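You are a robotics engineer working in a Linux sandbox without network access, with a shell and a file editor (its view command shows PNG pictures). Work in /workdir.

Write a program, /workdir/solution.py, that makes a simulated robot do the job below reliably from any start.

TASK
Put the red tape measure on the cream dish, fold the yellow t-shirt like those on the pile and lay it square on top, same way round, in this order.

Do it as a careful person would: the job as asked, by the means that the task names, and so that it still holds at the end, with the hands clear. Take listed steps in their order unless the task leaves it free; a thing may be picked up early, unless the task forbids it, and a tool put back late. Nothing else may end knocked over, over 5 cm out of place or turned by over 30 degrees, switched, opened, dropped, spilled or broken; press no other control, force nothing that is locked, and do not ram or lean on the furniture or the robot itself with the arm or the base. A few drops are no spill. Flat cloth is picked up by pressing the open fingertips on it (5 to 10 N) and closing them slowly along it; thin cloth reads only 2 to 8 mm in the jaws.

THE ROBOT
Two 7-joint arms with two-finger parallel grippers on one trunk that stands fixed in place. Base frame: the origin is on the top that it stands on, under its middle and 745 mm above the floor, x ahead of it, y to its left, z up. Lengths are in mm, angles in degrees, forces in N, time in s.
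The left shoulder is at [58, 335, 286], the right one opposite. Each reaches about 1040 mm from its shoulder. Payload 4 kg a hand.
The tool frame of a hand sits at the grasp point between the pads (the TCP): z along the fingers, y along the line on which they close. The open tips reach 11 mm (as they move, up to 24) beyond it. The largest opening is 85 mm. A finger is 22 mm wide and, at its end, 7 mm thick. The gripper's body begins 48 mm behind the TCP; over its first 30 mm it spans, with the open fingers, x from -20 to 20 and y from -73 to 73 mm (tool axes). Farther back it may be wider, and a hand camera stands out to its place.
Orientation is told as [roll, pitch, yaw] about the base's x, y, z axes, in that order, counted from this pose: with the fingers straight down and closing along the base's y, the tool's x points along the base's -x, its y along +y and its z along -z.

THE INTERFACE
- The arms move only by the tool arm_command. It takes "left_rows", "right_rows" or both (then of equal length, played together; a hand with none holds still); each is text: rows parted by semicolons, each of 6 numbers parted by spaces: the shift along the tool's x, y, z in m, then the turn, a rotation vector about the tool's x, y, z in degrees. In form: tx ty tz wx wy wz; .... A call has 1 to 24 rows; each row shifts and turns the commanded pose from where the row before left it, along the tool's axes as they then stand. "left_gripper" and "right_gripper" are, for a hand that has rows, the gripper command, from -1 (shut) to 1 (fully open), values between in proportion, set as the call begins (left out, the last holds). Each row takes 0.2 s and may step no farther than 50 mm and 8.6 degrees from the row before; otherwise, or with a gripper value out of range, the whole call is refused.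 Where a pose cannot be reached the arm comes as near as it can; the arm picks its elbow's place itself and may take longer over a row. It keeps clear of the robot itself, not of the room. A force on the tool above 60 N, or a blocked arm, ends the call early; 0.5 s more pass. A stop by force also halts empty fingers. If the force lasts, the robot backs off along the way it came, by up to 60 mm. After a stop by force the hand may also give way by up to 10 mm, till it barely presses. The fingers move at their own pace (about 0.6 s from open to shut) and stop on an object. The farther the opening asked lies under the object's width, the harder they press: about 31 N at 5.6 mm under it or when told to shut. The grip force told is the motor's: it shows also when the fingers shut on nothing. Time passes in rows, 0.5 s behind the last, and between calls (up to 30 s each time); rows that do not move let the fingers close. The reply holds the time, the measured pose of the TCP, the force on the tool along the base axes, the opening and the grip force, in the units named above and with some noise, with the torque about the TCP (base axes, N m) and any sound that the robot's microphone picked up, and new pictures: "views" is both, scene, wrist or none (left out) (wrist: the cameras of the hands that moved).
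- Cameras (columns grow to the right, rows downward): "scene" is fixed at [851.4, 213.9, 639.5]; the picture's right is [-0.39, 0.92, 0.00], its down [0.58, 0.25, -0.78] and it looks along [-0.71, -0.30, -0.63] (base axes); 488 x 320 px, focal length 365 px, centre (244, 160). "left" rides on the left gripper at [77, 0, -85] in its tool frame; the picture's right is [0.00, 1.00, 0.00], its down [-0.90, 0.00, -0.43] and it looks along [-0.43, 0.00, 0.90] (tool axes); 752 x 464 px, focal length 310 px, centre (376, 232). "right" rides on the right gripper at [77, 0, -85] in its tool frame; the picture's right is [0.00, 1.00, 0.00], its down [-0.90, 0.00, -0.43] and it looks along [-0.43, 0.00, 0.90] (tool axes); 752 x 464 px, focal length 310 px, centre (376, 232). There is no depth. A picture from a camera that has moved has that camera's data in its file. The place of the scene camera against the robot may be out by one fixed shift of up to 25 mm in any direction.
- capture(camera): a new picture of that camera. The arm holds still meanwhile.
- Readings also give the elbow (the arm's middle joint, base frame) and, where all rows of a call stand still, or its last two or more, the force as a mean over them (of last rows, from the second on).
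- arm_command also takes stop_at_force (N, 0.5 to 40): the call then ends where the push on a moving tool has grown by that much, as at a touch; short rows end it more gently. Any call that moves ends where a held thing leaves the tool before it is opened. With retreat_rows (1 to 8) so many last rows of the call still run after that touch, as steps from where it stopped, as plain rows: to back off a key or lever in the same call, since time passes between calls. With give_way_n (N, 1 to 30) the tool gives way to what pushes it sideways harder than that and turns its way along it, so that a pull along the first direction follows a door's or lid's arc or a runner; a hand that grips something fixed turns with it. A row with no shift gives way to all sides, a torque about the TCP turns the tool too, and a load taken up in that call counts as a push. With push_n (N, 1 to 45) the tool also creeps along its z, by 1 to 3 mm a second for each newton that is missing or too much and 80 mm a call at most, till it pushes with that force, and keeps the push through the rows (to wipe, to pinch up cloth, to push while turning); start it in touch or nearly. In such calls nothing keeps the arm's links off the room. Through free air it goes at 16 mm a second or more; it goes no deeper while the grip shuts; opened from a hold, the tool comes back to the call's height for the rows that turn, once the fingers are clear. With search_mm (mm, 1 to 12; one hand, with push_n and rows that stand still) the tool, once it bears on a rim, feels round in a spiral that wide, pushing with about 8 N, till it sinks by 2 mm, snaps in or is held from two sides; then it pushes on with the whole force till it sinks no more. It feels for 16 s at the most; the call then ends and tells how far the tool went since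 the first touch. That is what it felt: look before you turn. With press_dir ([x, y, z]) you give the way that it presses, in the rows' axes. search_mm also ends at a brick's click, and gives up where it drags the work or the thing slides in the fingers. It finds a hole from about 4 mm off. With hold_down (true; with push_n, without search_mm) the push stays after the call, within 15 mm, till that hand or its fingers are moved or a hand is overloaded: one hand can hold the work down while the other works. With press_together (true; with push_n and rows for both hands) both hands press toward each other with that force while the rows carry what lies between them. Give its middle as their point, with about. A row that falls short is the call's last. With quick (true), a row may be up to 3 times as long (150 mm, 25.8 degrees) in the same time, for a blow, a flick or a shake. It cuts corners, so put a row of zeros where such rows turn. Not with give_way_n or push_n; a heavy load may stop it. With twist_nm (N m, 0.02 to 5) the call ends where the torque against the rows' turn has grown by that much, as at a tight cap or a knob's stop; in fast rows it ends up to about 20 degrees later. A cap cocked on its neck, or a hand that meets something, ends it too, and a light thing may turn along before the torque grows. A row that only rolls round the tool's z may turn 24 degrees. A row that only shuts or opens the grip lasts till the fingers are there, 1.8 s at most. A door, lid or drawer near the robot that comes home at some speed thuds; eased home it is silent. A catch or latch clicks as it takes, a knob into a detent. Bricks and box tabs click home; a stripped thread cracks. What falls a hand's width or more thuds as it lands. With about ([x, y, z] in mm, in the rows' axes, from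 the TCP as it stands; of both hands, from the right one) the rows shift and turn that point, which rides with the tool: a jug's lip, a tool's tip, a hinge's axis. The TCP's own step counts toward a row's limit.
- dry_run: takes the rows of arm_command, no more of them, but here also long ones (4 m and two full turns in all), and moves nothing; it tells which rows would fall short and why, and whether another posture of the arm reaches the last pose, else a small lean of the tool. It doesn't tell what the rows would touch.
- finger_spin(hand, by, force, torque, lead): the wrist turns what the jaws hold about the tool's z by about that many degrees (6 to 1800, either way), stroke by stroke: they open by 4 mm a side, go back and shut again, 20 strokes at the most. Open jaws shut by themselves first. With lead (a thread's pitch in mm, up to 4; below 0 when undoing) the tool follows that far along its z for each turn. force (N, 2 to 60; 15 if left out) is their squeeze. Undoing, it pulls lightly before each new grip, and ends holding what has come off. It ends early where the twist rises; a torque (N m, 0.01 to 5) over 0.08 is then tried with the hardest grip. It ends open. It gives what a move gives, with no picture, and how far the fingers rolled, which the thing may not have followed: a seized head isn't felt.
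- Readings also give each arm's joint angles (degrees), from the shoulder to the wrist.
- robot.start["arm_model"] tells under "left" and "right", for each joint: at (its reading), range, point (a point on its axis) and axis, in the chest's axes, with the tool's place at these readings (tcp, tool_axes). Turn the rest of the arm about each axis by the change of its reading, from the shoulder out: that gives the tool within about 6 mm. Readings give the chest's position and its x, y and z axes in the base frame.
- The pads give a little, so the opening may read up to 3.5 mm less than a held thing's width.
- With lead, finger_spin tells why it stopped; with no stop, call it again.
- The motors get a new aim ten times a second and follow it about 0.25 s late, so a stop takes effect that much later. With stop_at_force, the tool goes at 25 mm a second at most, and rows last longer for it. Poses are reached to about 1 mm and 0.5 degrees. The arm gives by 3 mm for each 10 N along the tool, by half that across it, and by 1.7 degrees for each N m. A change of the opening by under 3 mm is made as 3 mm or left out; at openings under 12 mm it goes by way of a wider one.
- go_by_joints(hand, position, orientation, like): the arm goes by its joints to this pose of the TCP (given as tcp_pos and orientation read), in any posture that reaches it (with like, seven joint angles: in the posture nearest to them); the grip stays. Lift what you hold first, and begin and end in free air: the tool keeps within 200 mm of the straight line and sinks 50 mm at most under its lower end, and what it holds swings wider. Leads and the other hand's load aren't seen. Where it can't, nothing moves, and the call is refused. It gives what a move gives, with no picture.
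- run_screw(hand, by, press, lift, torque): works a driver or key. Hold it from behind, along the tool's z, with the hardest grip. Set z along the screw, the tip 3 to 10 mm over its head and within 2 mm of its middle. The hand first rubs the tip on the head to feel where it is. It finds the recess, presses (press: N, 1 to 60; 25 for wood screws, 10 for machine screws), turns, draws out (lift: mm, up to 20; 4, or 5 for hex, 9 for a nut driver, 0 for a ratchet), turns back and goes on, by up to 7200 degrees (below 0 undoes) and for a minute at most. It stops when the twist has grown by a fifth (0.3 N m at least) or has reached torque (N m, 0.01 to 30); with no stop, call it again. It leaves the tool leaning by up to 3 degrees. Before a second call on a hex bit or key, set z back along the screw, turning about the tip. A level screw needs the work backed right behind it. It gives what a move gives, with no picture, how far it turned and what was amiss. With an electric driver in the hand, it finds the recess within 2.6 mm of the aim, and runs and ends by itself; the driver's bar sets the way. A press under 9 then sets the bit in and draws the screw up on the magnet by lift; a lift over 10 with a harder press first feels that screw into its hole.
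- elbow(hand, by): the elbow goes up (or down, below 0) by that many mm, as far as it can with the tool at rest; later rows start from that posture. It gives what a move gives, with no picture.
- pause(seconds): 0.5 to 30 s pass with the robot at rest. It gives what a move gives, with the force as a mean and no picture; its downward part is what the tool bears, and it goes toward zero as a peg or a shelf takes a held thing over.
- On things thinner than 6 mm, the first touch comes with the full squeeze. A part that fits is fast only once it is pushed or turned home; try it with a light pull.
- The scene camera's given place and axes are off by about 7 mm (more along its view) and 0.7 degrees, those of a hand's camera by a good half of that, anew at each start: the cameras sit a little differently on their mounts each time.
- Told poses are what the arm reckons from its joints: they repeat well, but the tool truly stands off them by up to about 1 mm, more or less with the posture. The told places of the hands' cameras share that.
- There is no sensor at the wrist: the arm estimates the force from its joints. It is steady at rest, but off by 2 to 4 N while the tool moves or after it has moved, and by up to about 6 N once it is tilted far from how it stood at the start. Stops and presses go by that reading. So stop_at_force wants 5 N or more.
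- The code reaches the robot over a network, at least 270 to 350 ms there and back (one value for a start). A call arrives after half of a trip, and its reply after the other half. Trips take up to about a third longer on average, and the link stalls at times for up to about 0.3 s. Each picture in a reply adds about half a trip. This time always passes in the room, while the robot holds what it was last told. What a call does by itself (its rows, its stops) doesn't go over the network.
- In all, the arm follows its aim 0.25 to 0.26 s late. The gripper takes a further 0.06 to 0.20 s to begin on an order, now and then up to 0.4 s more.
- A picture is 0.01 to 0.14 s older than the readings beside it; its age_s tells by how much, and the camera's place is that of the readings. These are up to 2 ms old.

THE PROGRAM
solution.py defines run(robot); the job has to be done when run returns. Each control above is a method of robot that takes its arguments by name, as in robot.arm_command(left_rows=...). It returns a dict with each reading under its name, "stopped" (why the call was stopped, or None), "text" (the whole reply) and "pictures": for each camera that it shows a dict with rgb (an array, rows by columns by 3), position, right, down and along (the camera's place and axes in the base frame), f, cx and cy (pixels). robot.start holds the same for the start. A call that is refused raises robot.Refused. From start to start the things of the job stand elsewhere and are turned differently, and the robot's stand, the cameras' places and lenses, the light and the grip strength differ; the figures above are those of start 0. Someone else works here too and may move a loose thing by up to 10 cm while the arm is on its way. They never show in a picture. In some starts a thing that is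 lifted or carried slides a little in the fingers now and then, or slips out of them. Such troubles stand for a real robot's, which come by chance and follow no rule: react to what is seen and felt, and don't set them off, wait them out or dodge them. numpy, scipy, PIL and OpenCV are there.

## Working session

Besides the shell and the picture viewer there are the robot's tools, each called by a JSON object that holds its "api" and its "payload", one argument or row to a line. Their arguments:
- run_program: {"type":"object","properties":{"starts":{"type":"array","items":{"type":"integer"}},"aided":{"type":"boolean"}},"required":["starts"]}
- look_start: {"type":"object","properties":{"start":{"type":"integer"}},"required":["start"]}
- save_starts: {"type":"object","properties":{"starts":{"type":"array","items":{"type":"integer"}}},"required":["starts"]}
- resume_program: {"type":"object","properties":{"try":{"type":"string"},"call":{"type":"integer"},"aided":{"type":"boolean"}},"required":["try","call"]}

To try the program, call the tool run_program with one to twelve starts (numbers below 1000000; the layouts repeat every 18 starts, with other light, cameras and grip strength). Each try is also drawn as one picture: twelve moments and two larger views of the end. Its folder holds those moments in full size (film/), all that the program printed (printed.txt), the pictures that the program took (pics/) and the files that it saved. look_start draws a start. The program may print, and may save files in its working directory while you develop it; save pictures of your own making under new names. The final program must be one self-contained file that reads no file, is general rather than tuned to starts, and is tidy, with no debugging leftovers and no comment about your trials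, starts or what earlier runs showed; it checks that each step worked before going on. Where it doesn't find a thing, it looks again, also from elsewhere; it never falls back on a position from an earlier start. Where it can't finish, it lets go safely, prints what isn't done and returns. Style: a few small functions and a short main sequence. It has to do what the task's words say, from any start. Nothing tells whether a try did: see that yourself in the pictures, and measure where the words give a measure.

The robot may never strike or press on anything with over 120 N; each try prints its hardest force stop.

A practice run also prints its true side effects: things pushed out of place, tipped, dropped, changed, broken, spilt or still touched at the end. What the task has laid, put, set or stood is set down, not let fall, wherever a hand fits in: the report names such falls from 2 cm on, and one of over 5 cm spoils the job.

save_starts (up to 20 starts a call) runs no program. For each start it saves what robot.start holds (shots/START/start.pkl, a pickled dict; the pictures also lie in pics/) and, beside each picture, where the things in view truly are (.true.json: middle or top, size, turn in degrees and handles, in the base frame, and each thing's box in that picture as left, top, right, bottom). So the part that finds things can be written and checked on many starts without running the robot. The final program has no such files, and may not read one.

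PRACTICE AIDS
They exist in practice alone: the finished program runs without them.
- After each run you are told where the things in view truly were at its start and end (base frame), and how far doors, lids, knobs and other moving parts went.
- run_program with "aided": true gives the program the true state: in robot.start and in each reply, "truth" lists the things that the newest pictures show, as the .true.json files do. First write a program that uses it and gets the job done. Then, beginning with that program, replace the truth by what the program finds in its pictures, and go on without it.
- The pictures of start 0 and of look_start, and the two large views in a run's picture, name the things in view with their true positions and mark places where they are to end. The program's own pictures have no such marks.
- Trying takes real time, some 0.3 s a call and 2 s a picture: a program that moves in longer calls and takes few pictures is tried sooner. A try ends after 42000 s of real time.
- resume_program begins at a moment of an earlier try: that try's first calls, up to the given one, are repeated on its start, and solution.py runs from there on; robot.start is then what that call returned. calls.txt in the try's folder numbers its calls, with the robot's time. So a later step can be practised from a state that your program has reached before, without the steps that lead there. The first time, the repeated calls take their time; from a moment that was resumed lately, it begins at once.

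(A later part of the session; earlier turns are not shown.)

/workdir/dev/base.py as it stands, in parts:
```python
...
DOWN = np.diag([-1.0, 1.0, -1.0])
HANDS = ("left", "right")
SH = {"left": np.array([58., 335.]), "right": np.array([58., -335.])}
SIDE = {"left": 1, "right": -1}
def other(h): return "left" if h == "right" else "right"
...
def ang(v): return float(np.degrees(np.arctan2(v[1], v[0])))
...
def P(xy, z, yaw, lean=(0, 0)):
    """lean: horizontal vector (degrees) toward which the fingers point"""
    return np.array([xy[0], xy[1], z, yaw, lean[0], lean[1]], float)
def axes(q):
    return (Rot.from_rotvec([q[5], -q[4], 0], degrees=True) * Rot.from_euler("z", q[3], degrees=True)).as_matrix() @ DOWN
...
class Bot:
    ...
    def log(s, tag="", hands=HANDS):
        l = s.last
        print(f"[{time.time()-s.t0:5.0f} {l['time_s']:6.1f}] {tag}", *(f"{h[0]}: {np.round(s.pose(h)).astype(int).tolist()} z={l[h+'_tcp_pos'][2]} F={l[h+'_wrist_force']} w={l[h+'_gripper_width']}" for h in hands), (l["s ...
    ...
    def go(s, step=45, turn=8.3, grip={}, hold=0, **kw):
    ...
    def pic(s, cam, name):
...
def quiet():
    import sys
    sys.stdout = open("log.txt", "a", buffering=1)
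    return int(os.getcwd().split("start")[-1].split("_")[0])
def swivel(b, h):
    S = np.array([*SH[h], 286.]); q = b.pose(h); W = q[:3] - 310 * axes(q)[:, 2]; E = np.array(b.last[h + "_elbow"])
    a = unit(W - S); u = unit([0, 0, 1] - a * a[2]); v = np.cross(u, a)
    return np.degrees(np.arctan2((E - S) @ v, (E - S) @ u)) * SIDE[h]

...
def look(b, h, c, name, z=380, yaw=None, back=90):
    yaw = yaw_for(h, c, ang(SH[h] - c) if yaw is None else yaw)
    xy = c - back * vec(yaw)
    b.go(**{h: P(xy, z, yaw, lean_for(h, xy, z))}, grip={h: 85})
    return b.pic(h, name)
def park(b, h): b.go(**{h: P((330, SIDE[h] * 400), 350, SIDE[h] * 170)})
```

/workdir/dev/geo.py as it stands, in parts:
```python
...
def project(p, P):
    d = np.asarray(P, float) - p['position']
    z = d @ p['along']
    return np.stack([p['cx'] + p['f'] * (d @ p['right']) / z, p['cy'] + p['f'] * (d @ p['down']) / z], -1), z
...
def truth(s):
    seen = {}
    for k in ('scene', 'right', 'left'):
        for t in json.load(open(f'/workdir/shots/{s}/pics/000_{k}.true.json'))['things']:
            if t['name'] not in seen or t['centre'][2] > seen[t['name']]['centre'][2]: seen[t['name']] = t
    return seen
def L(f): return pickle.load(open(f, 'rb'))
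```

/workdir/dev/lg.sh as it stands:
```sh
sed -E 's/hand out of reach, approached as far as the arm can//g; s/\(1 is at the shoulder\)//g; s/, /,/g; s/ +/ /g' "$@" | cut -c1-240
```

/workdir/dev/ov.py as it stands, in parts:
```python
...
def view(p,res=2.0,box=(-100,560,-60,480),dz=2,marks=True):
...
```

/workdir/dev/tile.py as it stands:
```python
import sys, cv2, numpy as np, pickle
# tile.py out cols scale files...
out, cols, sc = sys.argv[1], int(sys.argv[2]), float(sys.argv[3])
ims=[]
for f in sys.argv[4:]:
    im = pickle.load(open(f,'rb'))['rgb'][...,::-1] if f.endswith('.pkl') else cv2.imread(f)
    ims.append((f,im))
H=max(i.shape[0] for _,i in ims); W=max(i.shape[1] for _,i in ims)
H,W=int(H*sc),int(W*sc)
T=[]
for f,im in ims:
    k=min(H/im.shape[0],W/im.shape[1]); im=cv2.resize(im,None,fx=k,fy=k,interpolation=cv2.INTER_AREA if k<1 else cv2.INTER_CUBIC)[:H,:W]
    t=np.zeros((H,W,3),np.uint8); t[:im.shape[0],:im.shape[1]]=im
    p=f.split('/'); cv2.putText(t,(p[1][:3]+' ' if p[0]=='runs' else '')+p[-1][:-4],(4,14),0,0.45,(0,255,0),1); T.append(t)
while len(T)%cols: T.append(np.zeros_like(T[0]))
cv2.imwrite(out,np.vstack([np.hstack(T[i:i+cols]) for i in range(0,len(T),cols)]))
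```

View /workdir/dev/v.png

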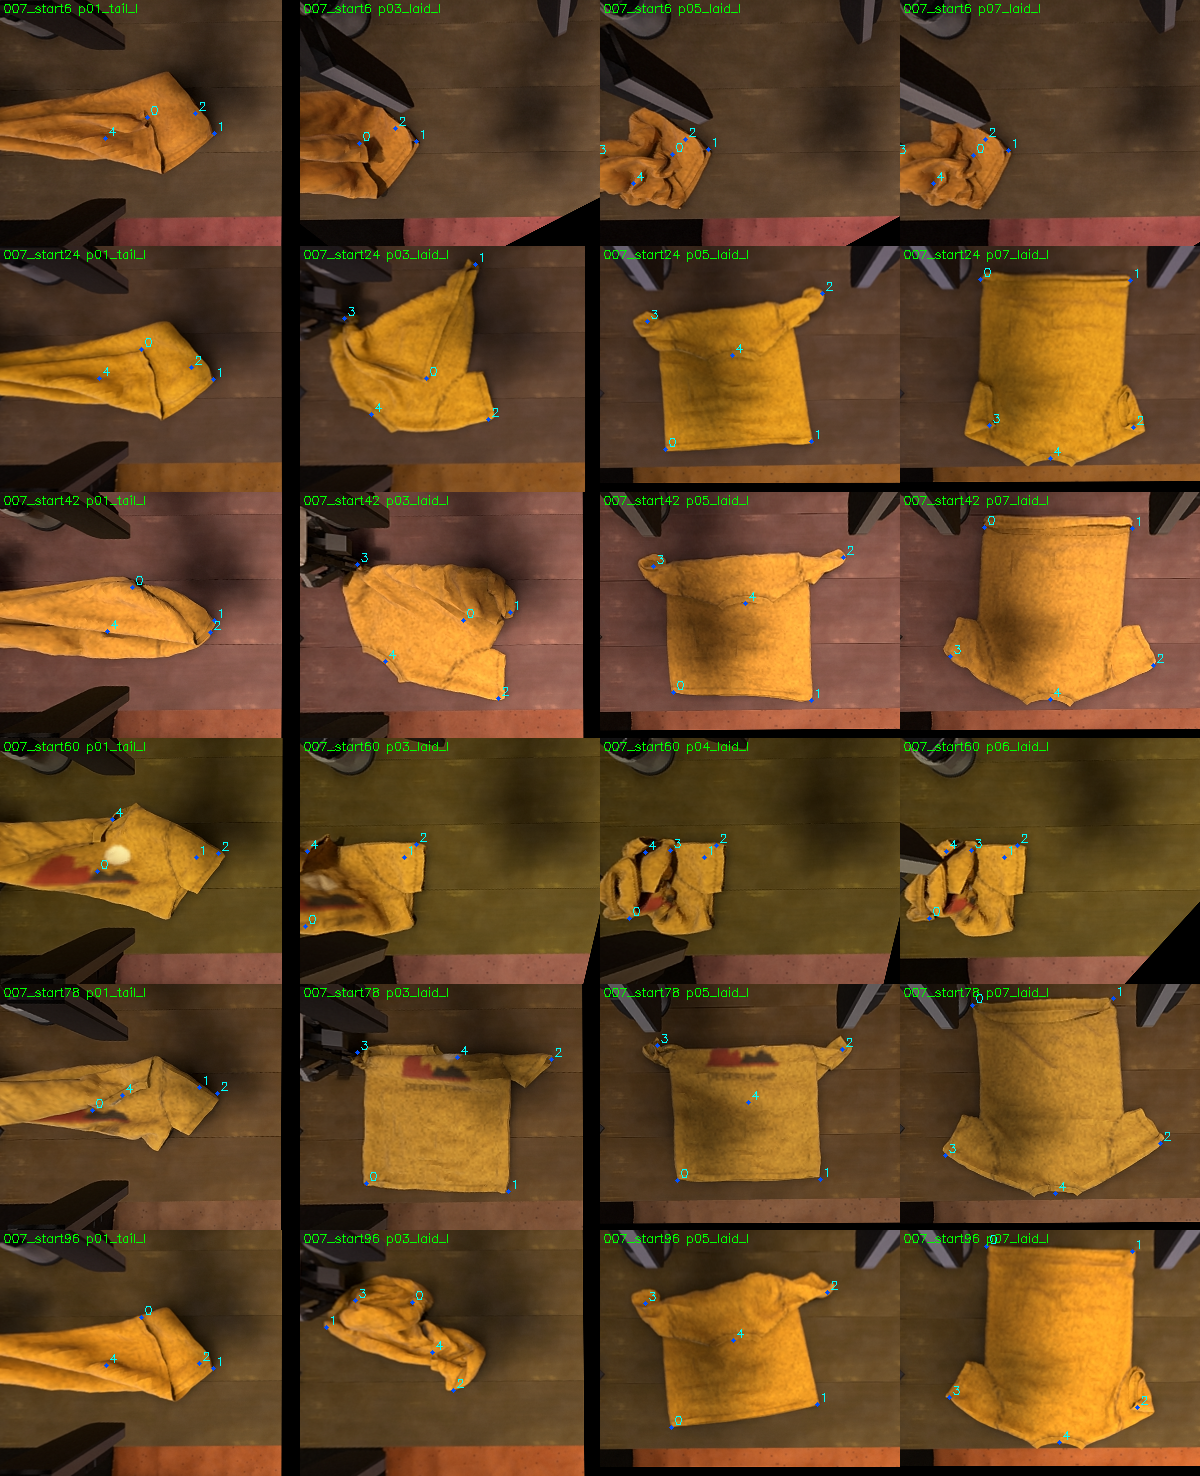

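```bash
cd /workdir
cat > dev/t2.py <<'E'
from ov import *
I=[]
for f in ('007_start78/p07_laid_l','007_start42/p07_laid_l'):
    im=view(L(f'../runs/{f}.pkl'),1,(-40,520,-40,460),marks=True)
    for x in range(40,560,100): cv2.line(im,(x,0),(x,8),(255,255,255))
    I.append(im)
p=L('../runs/002_start0/pile.pkl'); a=np.radians(45.9); e1=np.array([np.cos(a),np.sin(a)]); e2=np.array([-e1[1],e1[0]])
u,v=np.meshgrid(np.arange(-125,125,.5),np.arange(125,-125,-.5)); X=np.array([689,294])+u[...,None]*e1+v[...,None]*e2
uv=project(p,np.dstack([X,u*0+50]))[0].astype(np.float32)-.5
im=cv2.remap(p['rgb'],uv[...,0],uv[...,1],cv2.INTER_CUBIC)
for c in [[821, 266], [690, 424], [560, 290], [723, 165]]:
    c=np.array(c)-[689,294]; cv2.circle(im,(int((c@e1+125)*2),int((125-c@e2)*2)),3,(0,80,255),-1)
cv2.imwrite('v.png',np.hstack(I+[im])[...,::-1])
for s in (6,24,42,60,78,96):
    for f in sorted(glob.glob(f'../runs/007_start{s}/p*pkl'))[::3]:
        st=L(f)['state']; print(s,f[-14:],np.round(st['left_joint angles']),np.round(st['right_joint angles']))
E
cd dev; python3 t2.py; ./lg.sh ../runs/007_start6/log.txt | head -16 | cut -c1-150
```

```text
6 p01_tail_l.pkl [ 176.  -34.  115.   84.   32.   81. -102.] [101. -11.  39. 137.   8.  52. -38.]
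6 p04_taut_s.pkl [175. -52.  90.  69.  56.  98. -46.] [ 31. -19.   3. 110.   1.  89.   4.]
6 p07_laid_l.pkl [175. -45.  90.  57.  51. 103. -40.] [ 16.  -6.  28. 103.   3.  82.  21.]
24 p01_tail_l.pkl [ 24.  24. -18.  83.   8.  74. -83.] [ 78.  -8.  19. 136.   3.  51. -30.]
24 p04_taut_s.pkl [ 24.  42. -18.  34.  12. 101. -74.] [ 42. -19.  12. 108.   4.  91.  10.]
24 p07_laid_l.pkl [ 36.  37. -40.  49.  23. 101. -16.] [ 53. -13.  56. 105.  10.  82.  11.]
42 p01_tail_l.pkl [ 47.  23.  16.  84.  -6.  74. -71.] [114. -14.  48. 137.  13.  52.  45.]
42 p04_taut_s.pkl [ 33.  41.   9.  34.  -6. 101. -67.] [ 93. -28.  37. 107.  17.  95. -18.]
42 p07_laid_l.pkl [ 43.  34. -21.  48.  12.  99.  -9.] [ 79. -26.  63. 104.  23.  89.  -9.]
60 p01_tail_l.pkl [ 176.  -35.  114.   84.   32.   81. -102.] [  79.   -8.   20.  136.    4.   52. -121.]
60 p04_laid_l.pkl [175. -42.  90.  63.  47. 106. -92.] [108. -53.  50. 104.  41. 111. -46.]
78 p01_tail_l.pkl [ 56.  24.  29.  84. -12.  75. -65.] [  52.   -7.   -4.  135.   -1.   52. -175.]
78 p04_taut_s.pkl [ 37.  42.  22.  33. -15. 103. -65.] [ 77. -23.  32. 107.  12.  92.  -6.]
78 p07_laid_l.pkl [ 45.  33. -14.  48.   8.  99.  -7.] [100. -45.  55. 104.  37. 103. -35.]
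96 p01_tail_l.pkl [ 24.  24. -18.  83.   8.  75. -83.] [ 98. -10.  36. 137.   8.  52.  13.]
96 p04_taut_s.pkl [ 23.  42. -19.  33.  13. 101. -74.] [ 66. -23.  25. 108.  10.  93.  -2.]
96 p07_laid_l.pkl [ 35.  38. -43.  48.  25. 102. -16.] [  8.  -5.  22. 104.   2.  81.  22.]
[ 2 3.7] go l: [430,170,23,85,0,0] z=23.0 F=[-1.2,-0.6,-1.0] w=85.0 
[ 3 5.5] go l: [430,170,23,85,0,0] z=23.3 F=[-1.1,-0.5,-0.8] w=52.1 
[ 6 8.7] go l: [390,440,30,85,0,0] z=30.2 F=[-0.9,0.8,-1.4] w=52.1 
[ 7 10.2] go l: [390,440,30,85,0,0] z=30.1 F=[-0.8,0.6,-1.2] w=70.0 
[ 8 11.8] go l: [389,440,180,85,0,0] z=180.2 F=[-0.8,-0.8,-1.5] w=85.0 
[ 14 18.9] go r: [301,-28,24,-201,0,0] z=24.5 F=[0.3,1.5,0.1] w=50.4 
[ 28 20.3] go r: [301,-28,22,-201,0,0] z=21.7 F=[-0.6,0.4,6.9] w=50.8 
[ 62 22.9] go r: [301,-28,25,-201,0,0] z=25.1 F=[-1.6,-0.2,7.5] w=3.8 
[ 99 26.2] go r: [252,-98,492,-201,0,0] z=492.4 F=[-1.5,2.3,-1.2] w=3.8 
[ 113 27.9] go r: [252,-98,492,-150,0,0] z=492.3 F=[-0.8,2.2,-0.3] w=3.5 
[ 174 32.6] go r: [167,-168,198,-150,0,0] z=197.6 F=[0.5,1.4,0.5] w=3.5 
[ 235 37.0] go l: [434,57,281,220,0,0] z=281.0 F=[-0.2,-0.7,-0.8] w=85.0 
 pic 1 tail [[324,-29,9],[455,38,9],[394,43,-2],[164,-163,167],[279,-127,-2]] 0.32 196.0
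[ 289 41.2] go l: [450,35,68,125,0,0] z=68.3 F=[-0.2,1.3,-0.1] w=50.4 left : row 14 (row 14: joint 1 at its end ; short by 44.0 mm and 0.0 degrees)
[ 307 42.6] go l: [450,36,59,125,0,0] z=59.1 F=[-1.2,0.4,-1.3] w=50.4 
[ 335 44.6] go l: [450,36,49,125,0,0] z=48.6 F=[-1.5,0.5,-0.9] w=0.0 
```

View /workdir/dev/v.png

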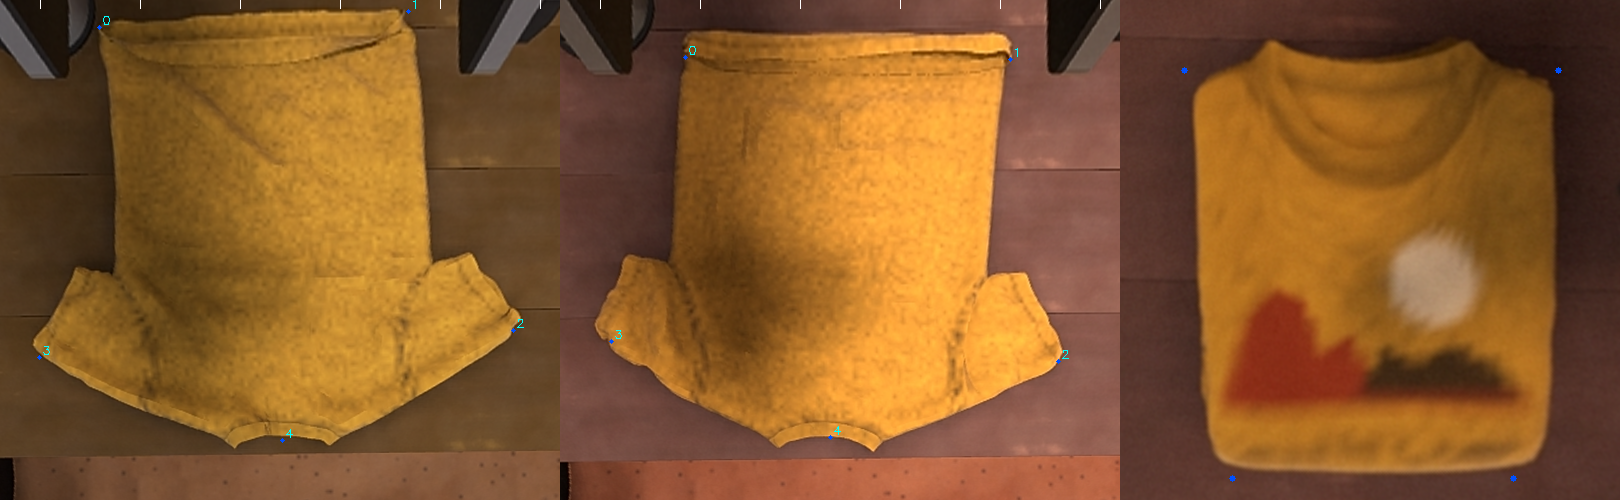

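```bash
cd /workdir
cat > solution.py <<'E'
import sys; sys.path.insert(0, '/workdir/dev')
from base import *
def run(robot):
    s = quiet(); b = Bot(robot)
    def show(): print('    ', *(f"{h} sw {swivel(b, h):.0f} {np.round(b.last[h + '_joint angles'])}" for h in HANDS))
    def unwind(h):
        q = b.cmd[h]; W = q[:3] - 310 * axes(q)[:, 2]; j = b.last[h + '_joint angles']
        like = [-SIDE[h] * ang(W[:2] - SH[h]), 0, 0, j[3], 0, j[5], j[6]]
        try:
            b.last = robot.go_by_joints(hand=h, position=q[:3].tolist(), orientation=Rot.from_matrix(axes(q) @ DOWN).as_euler('xyz', degrees=True).tolist(), like=like)
            b.log('joints', [h]); show()
        except robot.Refused as e: print('refused', e)
    for c, p in robot.start['pictures'].items(): pickle.dump(dict(p, truth=b.truth), open(f'p00_start_{c[0]}.pkl', 'wb'))
    for l, r in (((450, 250, 90), (380, -250, -90)), ((380, 300, 180), (380, -300, -180)), ((400, 330, 270), (330, -250, -270))):
        b.go(left=P(l, 430, l[2]), right=P(r, 430, r[2])); show()
        b.pic('left', 'sv'); b.pic('right', 'sv')
    for h in HANDS: unwind(h)
    if s == 6:
        b.go(left=P((389, 440), 180, 85)); show()
        a = b.cmd['left']; e = P((434, 57), 281, 220)
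        for i in range(1, 18): b.go(left=a + (e - a) * i / 17); show()
        unwind('left')
    for name in ('red tape measure', 'cream dish', 'folded yellow t-shirt', 'yellow t-shirt'):
        c = np.array(b.truth[name]['centre'][:2]); h = 'left' if c[1] > 0 and name != 'yellow t-shirt' else 'right'
        if np.linalg.norm(b.cmd[other(h)][:2] - c) < 400: park(b, other(h))
        yaw = ang(SH[h] - c) if np.linalg.norm(c) > 300 else ang(-c)
        look(b, h, c, name.split()[0], z=230, back=60, yaw=yaw); show()
E
```

```text
(no output)
```

{"api": "run_program", "payload": {
  "starts": [0,1,3,4,5,6,7,10,11,13,15,17],
  "aided": true
}}

```text
start 0: the program ran to its end; ended at 34 s after 20 calls; force stops 0; side effects: none; picture: runs/008_start0/film.png
truly, at the start (base frame, mm): red tape measure middle [476.0, 21.0, 5.0], turned -172.0 degrees; cream dish middle [348.0, 204.0, 7.0], turned 157.0 degrees; yellow t-shirt middle [255.0, -157.0, 20.0], its own corners (two of the hem, then the upper outer ends) [[254.0, -138.0, -4.0], [213.0, -191.0, -4.0], [188.0, -225.0, 0.0], [299.0, -69.0, -4.0]], the middle of its top edge [148.0, -200.0, -4.0], 24% lying open; folded yellow t-shirt middle [689.0, 294.0, 43.0]; folded yellow t-shirt middle [685.0, 299.0, 24.0]; folded yellow t-shirt middle [685.0, 291.0, 4.0]
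truly, at the end (base frame, mm): red tape measure middle [476.0, 21.0, 5.0], turned -172.0 degrees; cream dish middle [348.0, 204.0, 7.0], turned 157.0 degrees; yellow t-shirt middle [255.0, -157.0, 20.0], its own corners (two of the hem, then the upper outer ends) [[254.0, -138.0, -4.0], [213.0, -191.0, -4.0], [188.0, -225.0, 0.0], [299.0, -69.0, -4.0]], the middle of its top edge [148.0, -200.0, -4.0], 24% lying open; folded yellow t-shirt middle [689.0, 294.0, 43.0]; folded yellow t-shirt middle [685.0, 299.0, 24.0]

start 1: the program ran to its end; ended at 33 s after 20 calls; force stops 0; side effects: none; picture: runs/008_start1/film.png
truly, at the start (base frame, mm): red tape measure middle [450.0, 95.0, 4.0], turned -93.0 degrees; cream dish middle [339.0, 229.0, 6.0], turned -112.0 degrees; yellow t-shirt middle [207.0, -80.0, 19.0], its own corners (two of the hem, then the upper outer ends) [[205.0, -61.0, -5.0], [171.0, -119.0, -5.0], [150.0, -156.0, -1.0], [239.0, 14.0, -5.0]], the middle of its top edge [107.0, -137.0, -5.0], 23% lying open; folded yellow t-shirt middle [603.0, 283.0, 42.0]; folded yellow t-shirt middle [600.0, 289.0, 23.0]; folded yellow t-shirt middle [599.0, 280.0, 3.0]
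truly, at the end (base frame, mm): red tape measure middle [450.0, 95.0, 4.0], turned -93.0 degrees; cream dish middle [339.0, 229.0, 6.0], turned -112.0 degrees; yellow t-shirt middle [207.0, -80.0, 19.0], its own corners (two of the hem, then the upper outer ends) [[205.0, -61.0, -5.0], [171.0, -119.0, -5.0], [150.0, -156.0, -1.0], [239.0, 14.0, -5.0]], the middle of its top edge [107.0, -137.0, -5.0], 23% lying open; folded yellow t-shirt middle [603.0, 283.0, 42.0]; folded yellow t-shirt middle [600.0, 289.0, 23.0]

start 3: the program ran to its end; ended at 40 s after 21 calls; force stops 0; side effects: none; picture: runs/008_start3/film.png
truly, at the start (base frame, mm): red tape measure middle [372.0, -95.0, 8.0], turned 83.0 degrees; cream dish middle [353.0, 138.0, 10.0], turned 109.0 degrees; yellow t-shirt middle [199.0, -105.0, 24.0], its own corners (two of the hem, then the upper outer ends) [[193.0, -88.0, -1.0], [170.0, -150.0, -1.0], [156.0, -190.0, 3.0], [214.0, -8.0, -1.0]], the middle of its top edge [111.0, -179.0, -1.0], 24% lying open; folded yellow t-shirt middle [557.0, 324.0, 46.0]; folded yellow t-shirt middle [553.0, 329.0, 27.0]; folded yellow t-shirt middle [555.0, 321.0, 7.0]
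truly, at the end (base frame, mm): red tape measure middle [372.0, -95.0, 8.0], turned 83.0 degrees; cream dish middle [353.0, 138.0, 10.0], turned 109.0 degrees; yellow t-shirt middle [199.0, -105.0, 24.0], its own corners (two of the hem, then the upper outer ends) [[193.0, -88.0, -1.0], [170.0, -150.0, -1.0], [156.0, -190.0, 3.0], [214.0, -8.0, -1.0]], the middle of its top edge [111.0, -179.0, -1.0], 24% lying open; folded yellow t-shirt middle [557.0, 324.0, 46.0]; folded yellow t-shirt middle [553.0, 329.0, 27.0]; folded yellow t-shirt middle [555.0, 321.0, 7.0]; shallow palm tray middle [453.0, 625.0, 20.0], turned 37.0 degrees

start 4: the program ran to its end; ended at 33 s after 20 calls; force stops 0; side effects: none; picture: runs/008_start4/film.png
truly, at the start (base frame, mm): red tape measure middle [351.0, 433.0, 7.0], turned -95.0 degrees; cream dish middle [312.0, 270.0, 8.0], turned 74.0 degrees; yellow t-shirt middle [143.0, -129.0, 22.0], its own corners (two of the hem, then the upper outer ends) [[138.0, -111.0, -2.0], [111.0, -172.0, -2.0], [95.0, -211.0, 2.0], [163.0, -32.0, -2.0]], the middle of its top edge [50.0, -197.0, -2.0], 24% lying open; folded yellow t-shirt middle [606.0, 319.0, 45.0]; folded yellow t-shirt middle [600.0, 322.0, 26.0]; folded yellow t-shirt middle [604.0, 314.0, 6.0]; shallow palm tray middle [301.0, 655.0, 19.0], turned 47.0 degrees
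truly, at the end (base frame, mm): red tape measure middle [351.0, 433.0, 7.0], turned -95.0 degrees; cream dish middle [312.0, 270.0, 8.0], turned 74.0 degrees; yellow t-shirt middle [143.0, -129.0, 22.0], its own corners (two of the hem, then the upper outer ends) [[138.0, -111.0, -2.0], [111.0, -172.0, -2.0], [95.0, -211.0, 2.0], [163.0, -32.0, -2.0]], the middle of its top edge [50.0, -197.0, -2.0], 24% lying open; folded yellow t-shirt middle [606.0, 319.0, 45.0]; folded yellow t-shirt middle [600.0, 322.0, 26.0]; folded yellow t-shirt middle [604.0, 314.0, 6.0]

start 5: the program ran to its end; ended at 37 s after 21 calls; force stops 0; side effects: none; picture: runs/008_start5/film.png
truly, at the start (base frame, mm): red tape measure middle [218.0, 134.0, 10.0], turned -77.0 degrees; cream dish middle [326.0, 53.0, 12.0], turned 81.0 degrees; yellow t-shirt middle [121.0, -114.0, 25.0], its own corners (two of the hem, then the upper outer ends) [[113.0, -97.0, 1.0], [95.0, -161.0, 1.0], [84.0, -202.0, 5.0], [128.0, -16.0, 1.0]], the middle of its top edge [38.0, -193.0, 1.0], 24% lying open; folded yellow t-shirt middle [446.0, 302.0, 48.0]; folded yellow t-shirt middle [441.0, 306.0, 29.0]; folded yellow t-shirt middle [443.0, 298.0, 9.0]
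truly, at the end (base frame, mm): red tape measure middle [218.0, 134.0, 10.0], turned -77.0 degrees; cream dish middle [326.0, 53.0, 12.0], turned 81.0 degrees; yellow t-shirt middle [121.0, -114.0, 25.0], its own corners (two of the hem, then the upper outer ends) [[113.0, -97.0, 1.0], [95.0, -161.0, 1.0], [84.0, -202.0, 5.0], [128.0, -16.0, 1.0]], the middle of its top edge [38.0, -193.0, 1.0], 24% lying open; folded yellow t-shirt middle [446.0, 302.0, 48.0]; folded yellow t-shirt middle [441.0, 306.0, 29.0]; folded yellow t-shirt middle [443.0, 298.0, 9.0]

start 6: the program ran to its end; ended at 60 s after 38 calls; force stops 0; side effects: none; picture: runs/008_start6/film.png
truly, at the start (base frame, mm): red tape measure middle [431.0, 170.0, 7.0], turned -95.0 degrees; cream dish middle [391.0, 440.0, 8.0], turned 99.0 degrees; yellow t-shirt middle [258.0, -141.0, 22.0], its own corners (two of the hem, then the upper outer ends) [[256.0, -123.0, -2.0], [221.0, -179.0, -2.0], [199.0, -215.0, 2.0], [293.0, -49.0, -2.0]], the middle of its top edge [156.0, -195.0, -2.0], 24% lying open; folded yellow t-shirt middle [732.0, 282.0, 45.0]; folded yellow t-shirt middle [730.0, 288.0, 26.0]; folded yellow t-shirt middle [727.0, 280.0, 6.0]; shallow palm tray middle [528.0, 661.0, 19.0], turned 37.0 degrees
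truly, at the end (base frame, mm): red tape measure middle [431.0, 170.0, 7.0], turned -95.0 degrees; cream dish middle [391.0, 440.0, 8.0], turned 99.0 degrees; yellow t-shirt middle [258.0, -141.0, 22.0], its own corners (two of the hem, then the upper outer ends) [[256.0, -123.0, -2.0], [221.0, -179.0, -2.0], [199.0, -215.0, 2.0], [293.0, -49.0, -2.0]], the middle of its top edge [156.0, -195.0, -2.0], 24% lying open; folded yellow t-shirt middle [732.0, 282.0, 45.0]; folded yellow t-shirt middle [730.0, 288.0, 26.0]; folded yellow t-shirt middle [727.0, 280.0, 6.0]

start 7: the program ran to its end; ended at 51 s after 24 calls; force stops 0; side effects: none; picture: runs/008_start7/film.png
truly, at the start (base frame, mm): red tape measure middle [139.0, 54.0, 8.0], turned 175.0 degrees; cream dish middle [38.0, 175.0, 10.0], turned -84.0 degrees; yellow t-shirt middle [206.0, -114.0, 24.0], its own corners (two of the hem, then the upper outer ends) [[187.0, -113.0, 0.0], [237.0, -158.0, 0.0], [268.0, -186.0, 4.0], [120.0, -65.0, -1.0]], the middle of its top edge [241.0, -224.0, 0.0], 24% lying open
truly, at the end (base frame, mm): red tape measure middle [139.0, 54.0, 8.0], turned 175.0 degrees; cream dish middle [38.0, 175.0, 10.0], turned -84.0 degrees; yellow t-shirt middle [206.0, -114.0, 24.0], its own corners (two of the hem, then the upper outer ends) [[187.0, -113.0, 0.0], [237.0, -158.0, 0.0], [268.0, -186.0, 4.0], [120.0, -65.0, -1.0]], the middle of its top edge [241.0, -224.0, 0.0], 24% lying open; folded yellow t-shirt middle [194.0, 525.0, 47.0]; folded yellow t-shirt middle [187.0, 525.0, 27.0]; folded yellow t-shirt middle [195.0, 521.0, 8.0]

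start 10: the program ran to its end; ended at 42 s after 21 calls; force stops 0; side effects: none; picture: runs/008_start10/film.png
truly, at the start (base frame, mm): red tape measure middle [226.0, 211.0, 9.0], turned 126.0 degrees; cream dish middle [38.0, 201.0, 11.0], turned -81.0 degrees; yellow t-shirt middle [223.0, -185.0, 25.0], its own corners (two of the hem, then the upper outer ends) [[204.0, -182.0, 0.0], [249.0, -231.0, 1.0], [278.0, -262.0, 5.0], [142.0, -127.0, 0.0]], the middle of its top edge [248.0, -297.0, 1.0], 24% lying open; folded yellow t-shirt middle [283.0, 410.0, 48.0]; folded yellow t-shirt middle [277.0, 411.0, 28.0]; folded yellow t-shirt middle [283.0, 405.0, 9.0]
truly, at the end (base frame, mm): red tape measure middle [226.0, 211.0, 9.0], turned 126.0 degrees; cream dish middle [38.0, 201.0, 11.0], turned -81.0 degrees; yellow t-shirt middle [223.0, -185.0, 25.0], its own corners (two of the hem, then the upper outer ends) [[204.0, -182.0, 0.0], [249.0, -231.0, 1.0], [278.0, -262.0, 5.0], [142.0, -127.0, 0.0]], the middle of its top edge [248.0, -297.0, 1.0], 24% lying open; folded yellow t-shirt middle [283.0, 410.0, 48.0]; folded yellow t-shirt middle [277.0, 411.0, 28.0]; folded yellow t-shirt middle [283.0, 405.0, 9.0]

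start 11: the program ran to its end; ended at 38 s after 21 calls; force stops 0; side effects: none; picture: runs/008_start11/film.png
truly, at the start (base frame, mm): red tape measure middle [388.0, -2.0, 3.0], turned -95.0 degrees; cream dish middle [330.0, 186.0, 4.0], turned 43.0 degrees; yellow t-shirt middle [182.0, -80.0, 18.0], its own corners (two of the hem, then the upper outer ends) [[169.0, -65.0, -6.0], [170.0, -132.0, -6.0], [171.0, -174.0, -2.0], [161.0, 17.0, -7.0]], the middle of its top edge [125.0, -180.0, -6.0], 24% lying open; folded yellow t-shirt middle [587.0, 361.0, 41.0]; folded yellow t-shirt middle [583.0, 365.0, 21.0]; folded yellow t-shirt middle [585.0, 357.0, 2.0]
truly, at the end (base frame, mm): red tape measure middle [388.0, -2.0, 3.0], turned -95.0 degrees; cream dish middle [330.0, 186.0, 4.0], turned 43.0 degrees; yellow t-shirt middle [182.0, -80.0, 18.0], its own corners (two of the hem, then the upper outer ends) [[169.0, -65.0, -6.0], [170.0, -132.0, -6.0], [171.0, -174.0, -2.0], [161.0, 17.0, -7.0]], the middle of its top edge [125.0, -180.0, -6.0], 24% lying open; folded yellow t-shirt middle [587.0, 361.0, 41.0]; folded yellow t-shirt middle [583.0, 365.0, 21.0]; folded yellow t-shirt middle [585.0, 357.0, 2.0]

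start 13: the program ran to its end; ended at 39 s after 21 calls; force stops 0; side effects: none; picture: runs/008_start13/film.png
truly, at the start (base frame, mm): red tape measure middle [363.0, 380.0, 3.0], turned -46.0 degrees; cream dish middle [345.0, 124.0, 5.0], turned -52.0 degrees; yellow t-shirt middle [159.0, -57.0, 18.0], its own corners (two of the hem, then the upper outer ends) [[155.0, -38.0, -6.0], [128.0, -99.0, -6.0], [111.0, -138.0, -2.0], [180.0, 40.0, -6.0]], the middle of its top edge [67.0, -124.0, -6.0], 24% lying open; folded yellow t-shirt middle [623.0, 371.0, 41.0]; folded yellow t-shirt middle [618.0, 375.0, 22.0]; folded yellow t-shirt middle [620.0, 367.0, 2.0]; shallow palm tray middle [346.0, 711.0, 15.0], turned 45.0 degrees
truly, at the end (base frame, mm): red tape measure middle [363.0, 380.0, 3.0], turned -46.0 degrees; cream dish middle [345.0, 124.0, 5.0], turned -52.0 degrees; yellow t-shirt middle [159.0, -57.0, 18.0], its own corners (two of the hem, then the upper outer ends) [[155.0, -38.0, -6.0], [128.0, -99.0, -6.0], [111.0, -138.0, -2.0], [180.0, 40.0, -6.0]], the middle of its top edge [67.0, -124.0, -6.0], 24% lying open; folded yellow t-shirt middle [623.0, 371.0, 41.0]; folded yellow t-shirt middle [618.0, 375.0, 22.0]; folded yellow t-shirt middle [620.0, 367.0, 2.0]

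start 15: the program ran to its end; ended at 33 s after 20 calls; force stops 0; side effects: none; picture: runs/008_start15/film.png
truly, at the start (base frame, mm): red tape measure middle [295.0, 275.0, 1.0], turned -143.0 degrees; cream dish middle [311.0, 460.0, 2.0], turned 123.0 degrees; yellow t-shirt middle [130.0, -78.0, 16.0], its own corners (two of the hem, then the upper outer ends) [[123.0, -60.0, -8.0], [103.0, -124.0, -8.0], [91.0, -164.0, -4.0], [140.0, 21.0, -8.0]], the middle of its top edge [45.0, -155.0, -8.0], 24% lying open; folded yellow t-shirt middle [668.0, 324.0, 39.0]; shallow palm tray middle [425.0, 704.0, 13.0], turned 36.0 degrees; folded yellow t-shirt middle [665.0, 329.0, 20.0]; folded yellow t-shirt middle [665.0, 320.0, 0.0]
truly, at the end (base frame, mm): red tape measure middle [295.0, 275.0, 1.0], turned -143.0 degrees; cream dish middle [311.0, 460.0, 2.0], turned 123.0 degrees; yellow t-shirt middle [130.0, -78.0, 16.0], its own corners (two of the hem, then the upper outer ends) [[123.0, -60.0, -8.0], [103.0, -124.0, -8.0], [91.0, -164.0, -4.0], [140.0, 21.0, -8.0]], the middle of its top edge [45.0, -155.0, -8.0], 24% lying open; folded yellow t-shirt middle [668.0, 324.0, 39.0]; folded yellow t-shirt middle [665.0, 329.0, 20.0]; folded yellow t-shirt middle [665.0, 320.0, 0.0]

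start 17: the program ran to its end; ended at 39 s after 20 calls; force stops 0; side effects: none; picture: runs/008_start17/film.png
truly, at the start (base frame, mm): red tape measure middle [94.0, -175.0, 8.0], turned 144.0 degrees; cream dish middle [504.0, -161.0, 10.0], turned 139.0 degrees; yellow t-shirt middle [200.0, 107.0, 24.0], its own corners (two of the hem, then the upper outer ends) [[215.0, 95.0, 0.0], [200.0, 160.0, 0.0], [190.0, 201.0, 4.0], [241.0, 17.0, -1.0]], the middle of its top edge [234.0, 217.0, 0.0], 24% lying open; folded yellow t-shirt middle [190.0, -509.0, 47.0]; shallow palm tray middle [615.0, -548.0, 21.0], turned -88.0 degrees; folded yellow t-shirt middle [196.0, -510.0, 27.0]; folded yellow t-shirt middle [190.0, -505.0, 8.0]
truly, at the end (base frame, mm): red tape measure middle [94.0, -175.0, 8.0], turned 144.0 degrees; cream dish middle [504.0, -161.0, 10.0], turned 139.0 degrees; yellow t-shirt middle [200.0, 107.0, 24.0], its own corners (two of the hem, then the upper outer ends) [[215.0, 95.0, 0.0], [200.0, 160.0, 0.0], [190.0, 201.0, 4.0], [241.0, 17.0, -1.0]], the middle of its top edge [234.0, 217.0, 0.0], 24% lying open
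```

```bash
cd /workdir; dev/lg.sh runs/008_start6/log.txt | grep -v pic | sed -E 's/ z=[-0-9.]+ F=[^ ]* w=[0-9.]+//g; s/\.( |\])/\1/g' | paste - - | sed -E '7,25s/right sw.*//' | cut -c1-200; grep -E "short|refus|stopp" runs/008*/log.txt | dev/lg.sh; python3 dev/tile.py dev/v.png 4 0.5 runs/008_start7/p0[1-9]*pkl runs/008_start7/p10*pkl runs/008_start17/p0[34]*pkl
```

```text
[ 2 2.9] go l: [450,250,430,90,0,0] r: [379,-250,430,-90,0,0] 	 left sw 28 [143 -21 108 72 20 101 60] right sw -1 [31 2 18 82 -1 96 77]
[ 6 7.0] go l: [380,301,430,180,0,0] r: [380,-299,429,-180,0,0] 	 left sw -5 [124 1 123 84 -1 96 -1] right sw -0 [26 0 22 84 -0 96 -5]
[ 9 11.0] go l: [400,331,430,270,0,0] r: [329,-250,429,-270,0,0] 	 left sw 1 [128 -4 128 82 3 96 -90] right sw 2 [ 28 -5 10 88 1 96 -108]
[ 15 18.8] joints l: [400,330,430,270,0,0] 	 left sw -1 [ 6 4 7 80 -0 96 -89] right sw 2 [ 28 -5 11 88 1 96 -108]
[ 16 20.5] joints r: [330,-250,429,-270,0,0] 	 left sw -1 [ 6 4 7 80 -0 96 -89] right sw 0 [ 18 -4 2 88 0 96 -106]
[ 19 26.0] go l: [389,440,179,85,0,0] 	 left sw 2 [-23 15 -6 115 2 50 112] right sw 0 [ 18 -4 2 88 0 96 -106]
[ 20 27.0] go l: [391,418,186,93,0,0] 	 left sw 2 [-19 14 -5 116 2 50 100] 
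[ 21 28.2] go l: [394,395,191,101,0,0] 	 left sw 0 [-12 13 -1 115 0 52 90] 
[ 21 29.2] go l: [397,372,197,109,0,0] 	 left sw -1 [ -4 12 4 115 -1 53 80] 
[ 22 30.2] go l: [399,350,204,117,0,0] 	 left sw -2 [ 4 12 9 114 -2 54 69] 
[ 23 31.3] go l: [402,327,208,125,0,0] 	 left sw -3 [ 11 11 13 114 -3 55 58] 
[ 23 32.3] go l: [404,304,214,133,0,0] 	 left sw -4 [ 18 11 17 113 -4 56 48] 
[ 24 33.3] go l: [407,283,221,140,0,0] 	 left sw -4 [ 22 11 17 111 -4 58 36] 
[ 25 34.4] go l: [409,260,226,149,0,0] 	 left sw -5 [ 29 12 21 110 -5 59 26] 
[ 26 35.4] go l: [413,237,232,157,0,0] 	 left sw -5 [ 32 12 21 108 -5 60 14] 
[ 26 36.5] go l: [415,215,238,165,0,0] 	 left sw -5 [ 35 13 21 106 -5 62 4] 
[ 27 37.5] go l: [418,192,245,172,0,0] 	 left sw -6 [ 38 14 22 103 -6 64 -7] 
[ 28 38.5] go l: [420,170,250,180,0,0] 	 left sw -6 [ 41 15 22 100 -6 66 -18] 
[ 29 39.7] go l: [423,147,256,189,0,0] 	 left sw -7 [ 44 17 23 98 -7 67 -28] 
[ 29 40.7] go l: [426,125,262,196,0,0] 	 left sw -8 [ 47 18 23 95 -7 69 -38] 
[ 30 41.7] go l: [428,102,268,204,0,0] 	 left sw -9 [ 49 19 24 92 -8 71 -48] 
[ 31 42.8] go l: [431,80,273,212,0,0] 	 left sw -10 [ 52 22 25 88 -9 73 -57] 
[ 31 43.8] go l: [434,57,279,220,0,0] 	 left sw -13 [ 55 24 28 84 -11 75 -66] 
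[ 33 46.0] joints l: [434,57,281,220,0,0] 	 left sw 1 [ 36 22 0 83 -0 74 -76] 
[ 34 48.4] go l: [486,146,230,156,0,0] 	 left sw 6 [ 16 26 -11 89 5 66 -4] 
[ 37 51.9] go l: [448,457,230,198,0,0] 	 left sw -2 [-14 18 6 100 -2 62 3] right sw 0 [ 18 -4 2 88 0 96 -106]
[ 39 55.8] go l: [792,278,230,176,14,-1] 	 left sw 2 [ 4 55 0 34 -0 77 0] right sw 0 [ 18 -4 2 88 0 96 -106]
[ 42 59.5] go r: [310,-170,230,-209,0,0] 	 left sw 2 [ 4 55 0 34 -0 77 0] right sw 1 [ 26 4 -6 118 0 58 -62]
runs/008_start10/log.txt:[ 23 30.5] go l: [96,242,230,-49,1,11] z=230.1 F=[2.7,-1.1,0.0] w=85.3 left : row 2 (row 2: the arm would meet the robot's body; short by 8.0 mm and 8.0 degrees)
runs/008_start7/log.txt:[ 25 32.5] go l: [62,221,230,-78,1,9] z=230.2 F=[0.0,0.1,-1.0] w=85.2 left : row 12 (row 12: the arm would meet the robot's body; short by 6.0 mm and 8.0 degrees)
runs/008_start7/log.txt:[ 29 37.6] go l: [-15,120,205,387,2,12] z=205.3 F=[0.6,-0.6,-0.1] w=85.2 left : row 14 (row 14: the arm would meet the robot's body; short by 10.0 mm and 8.0 degrees)
runs/008_start7/log.txt:[ 36 47.3] go l: [146,266,279,276,1,6] z=279.0 F=[0.8,-0.8,-1.0] w=85.2 left : row 1 (row 1: the arm would meet the robot's body; short by 6.0 mm and 3.0 degrees)
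```

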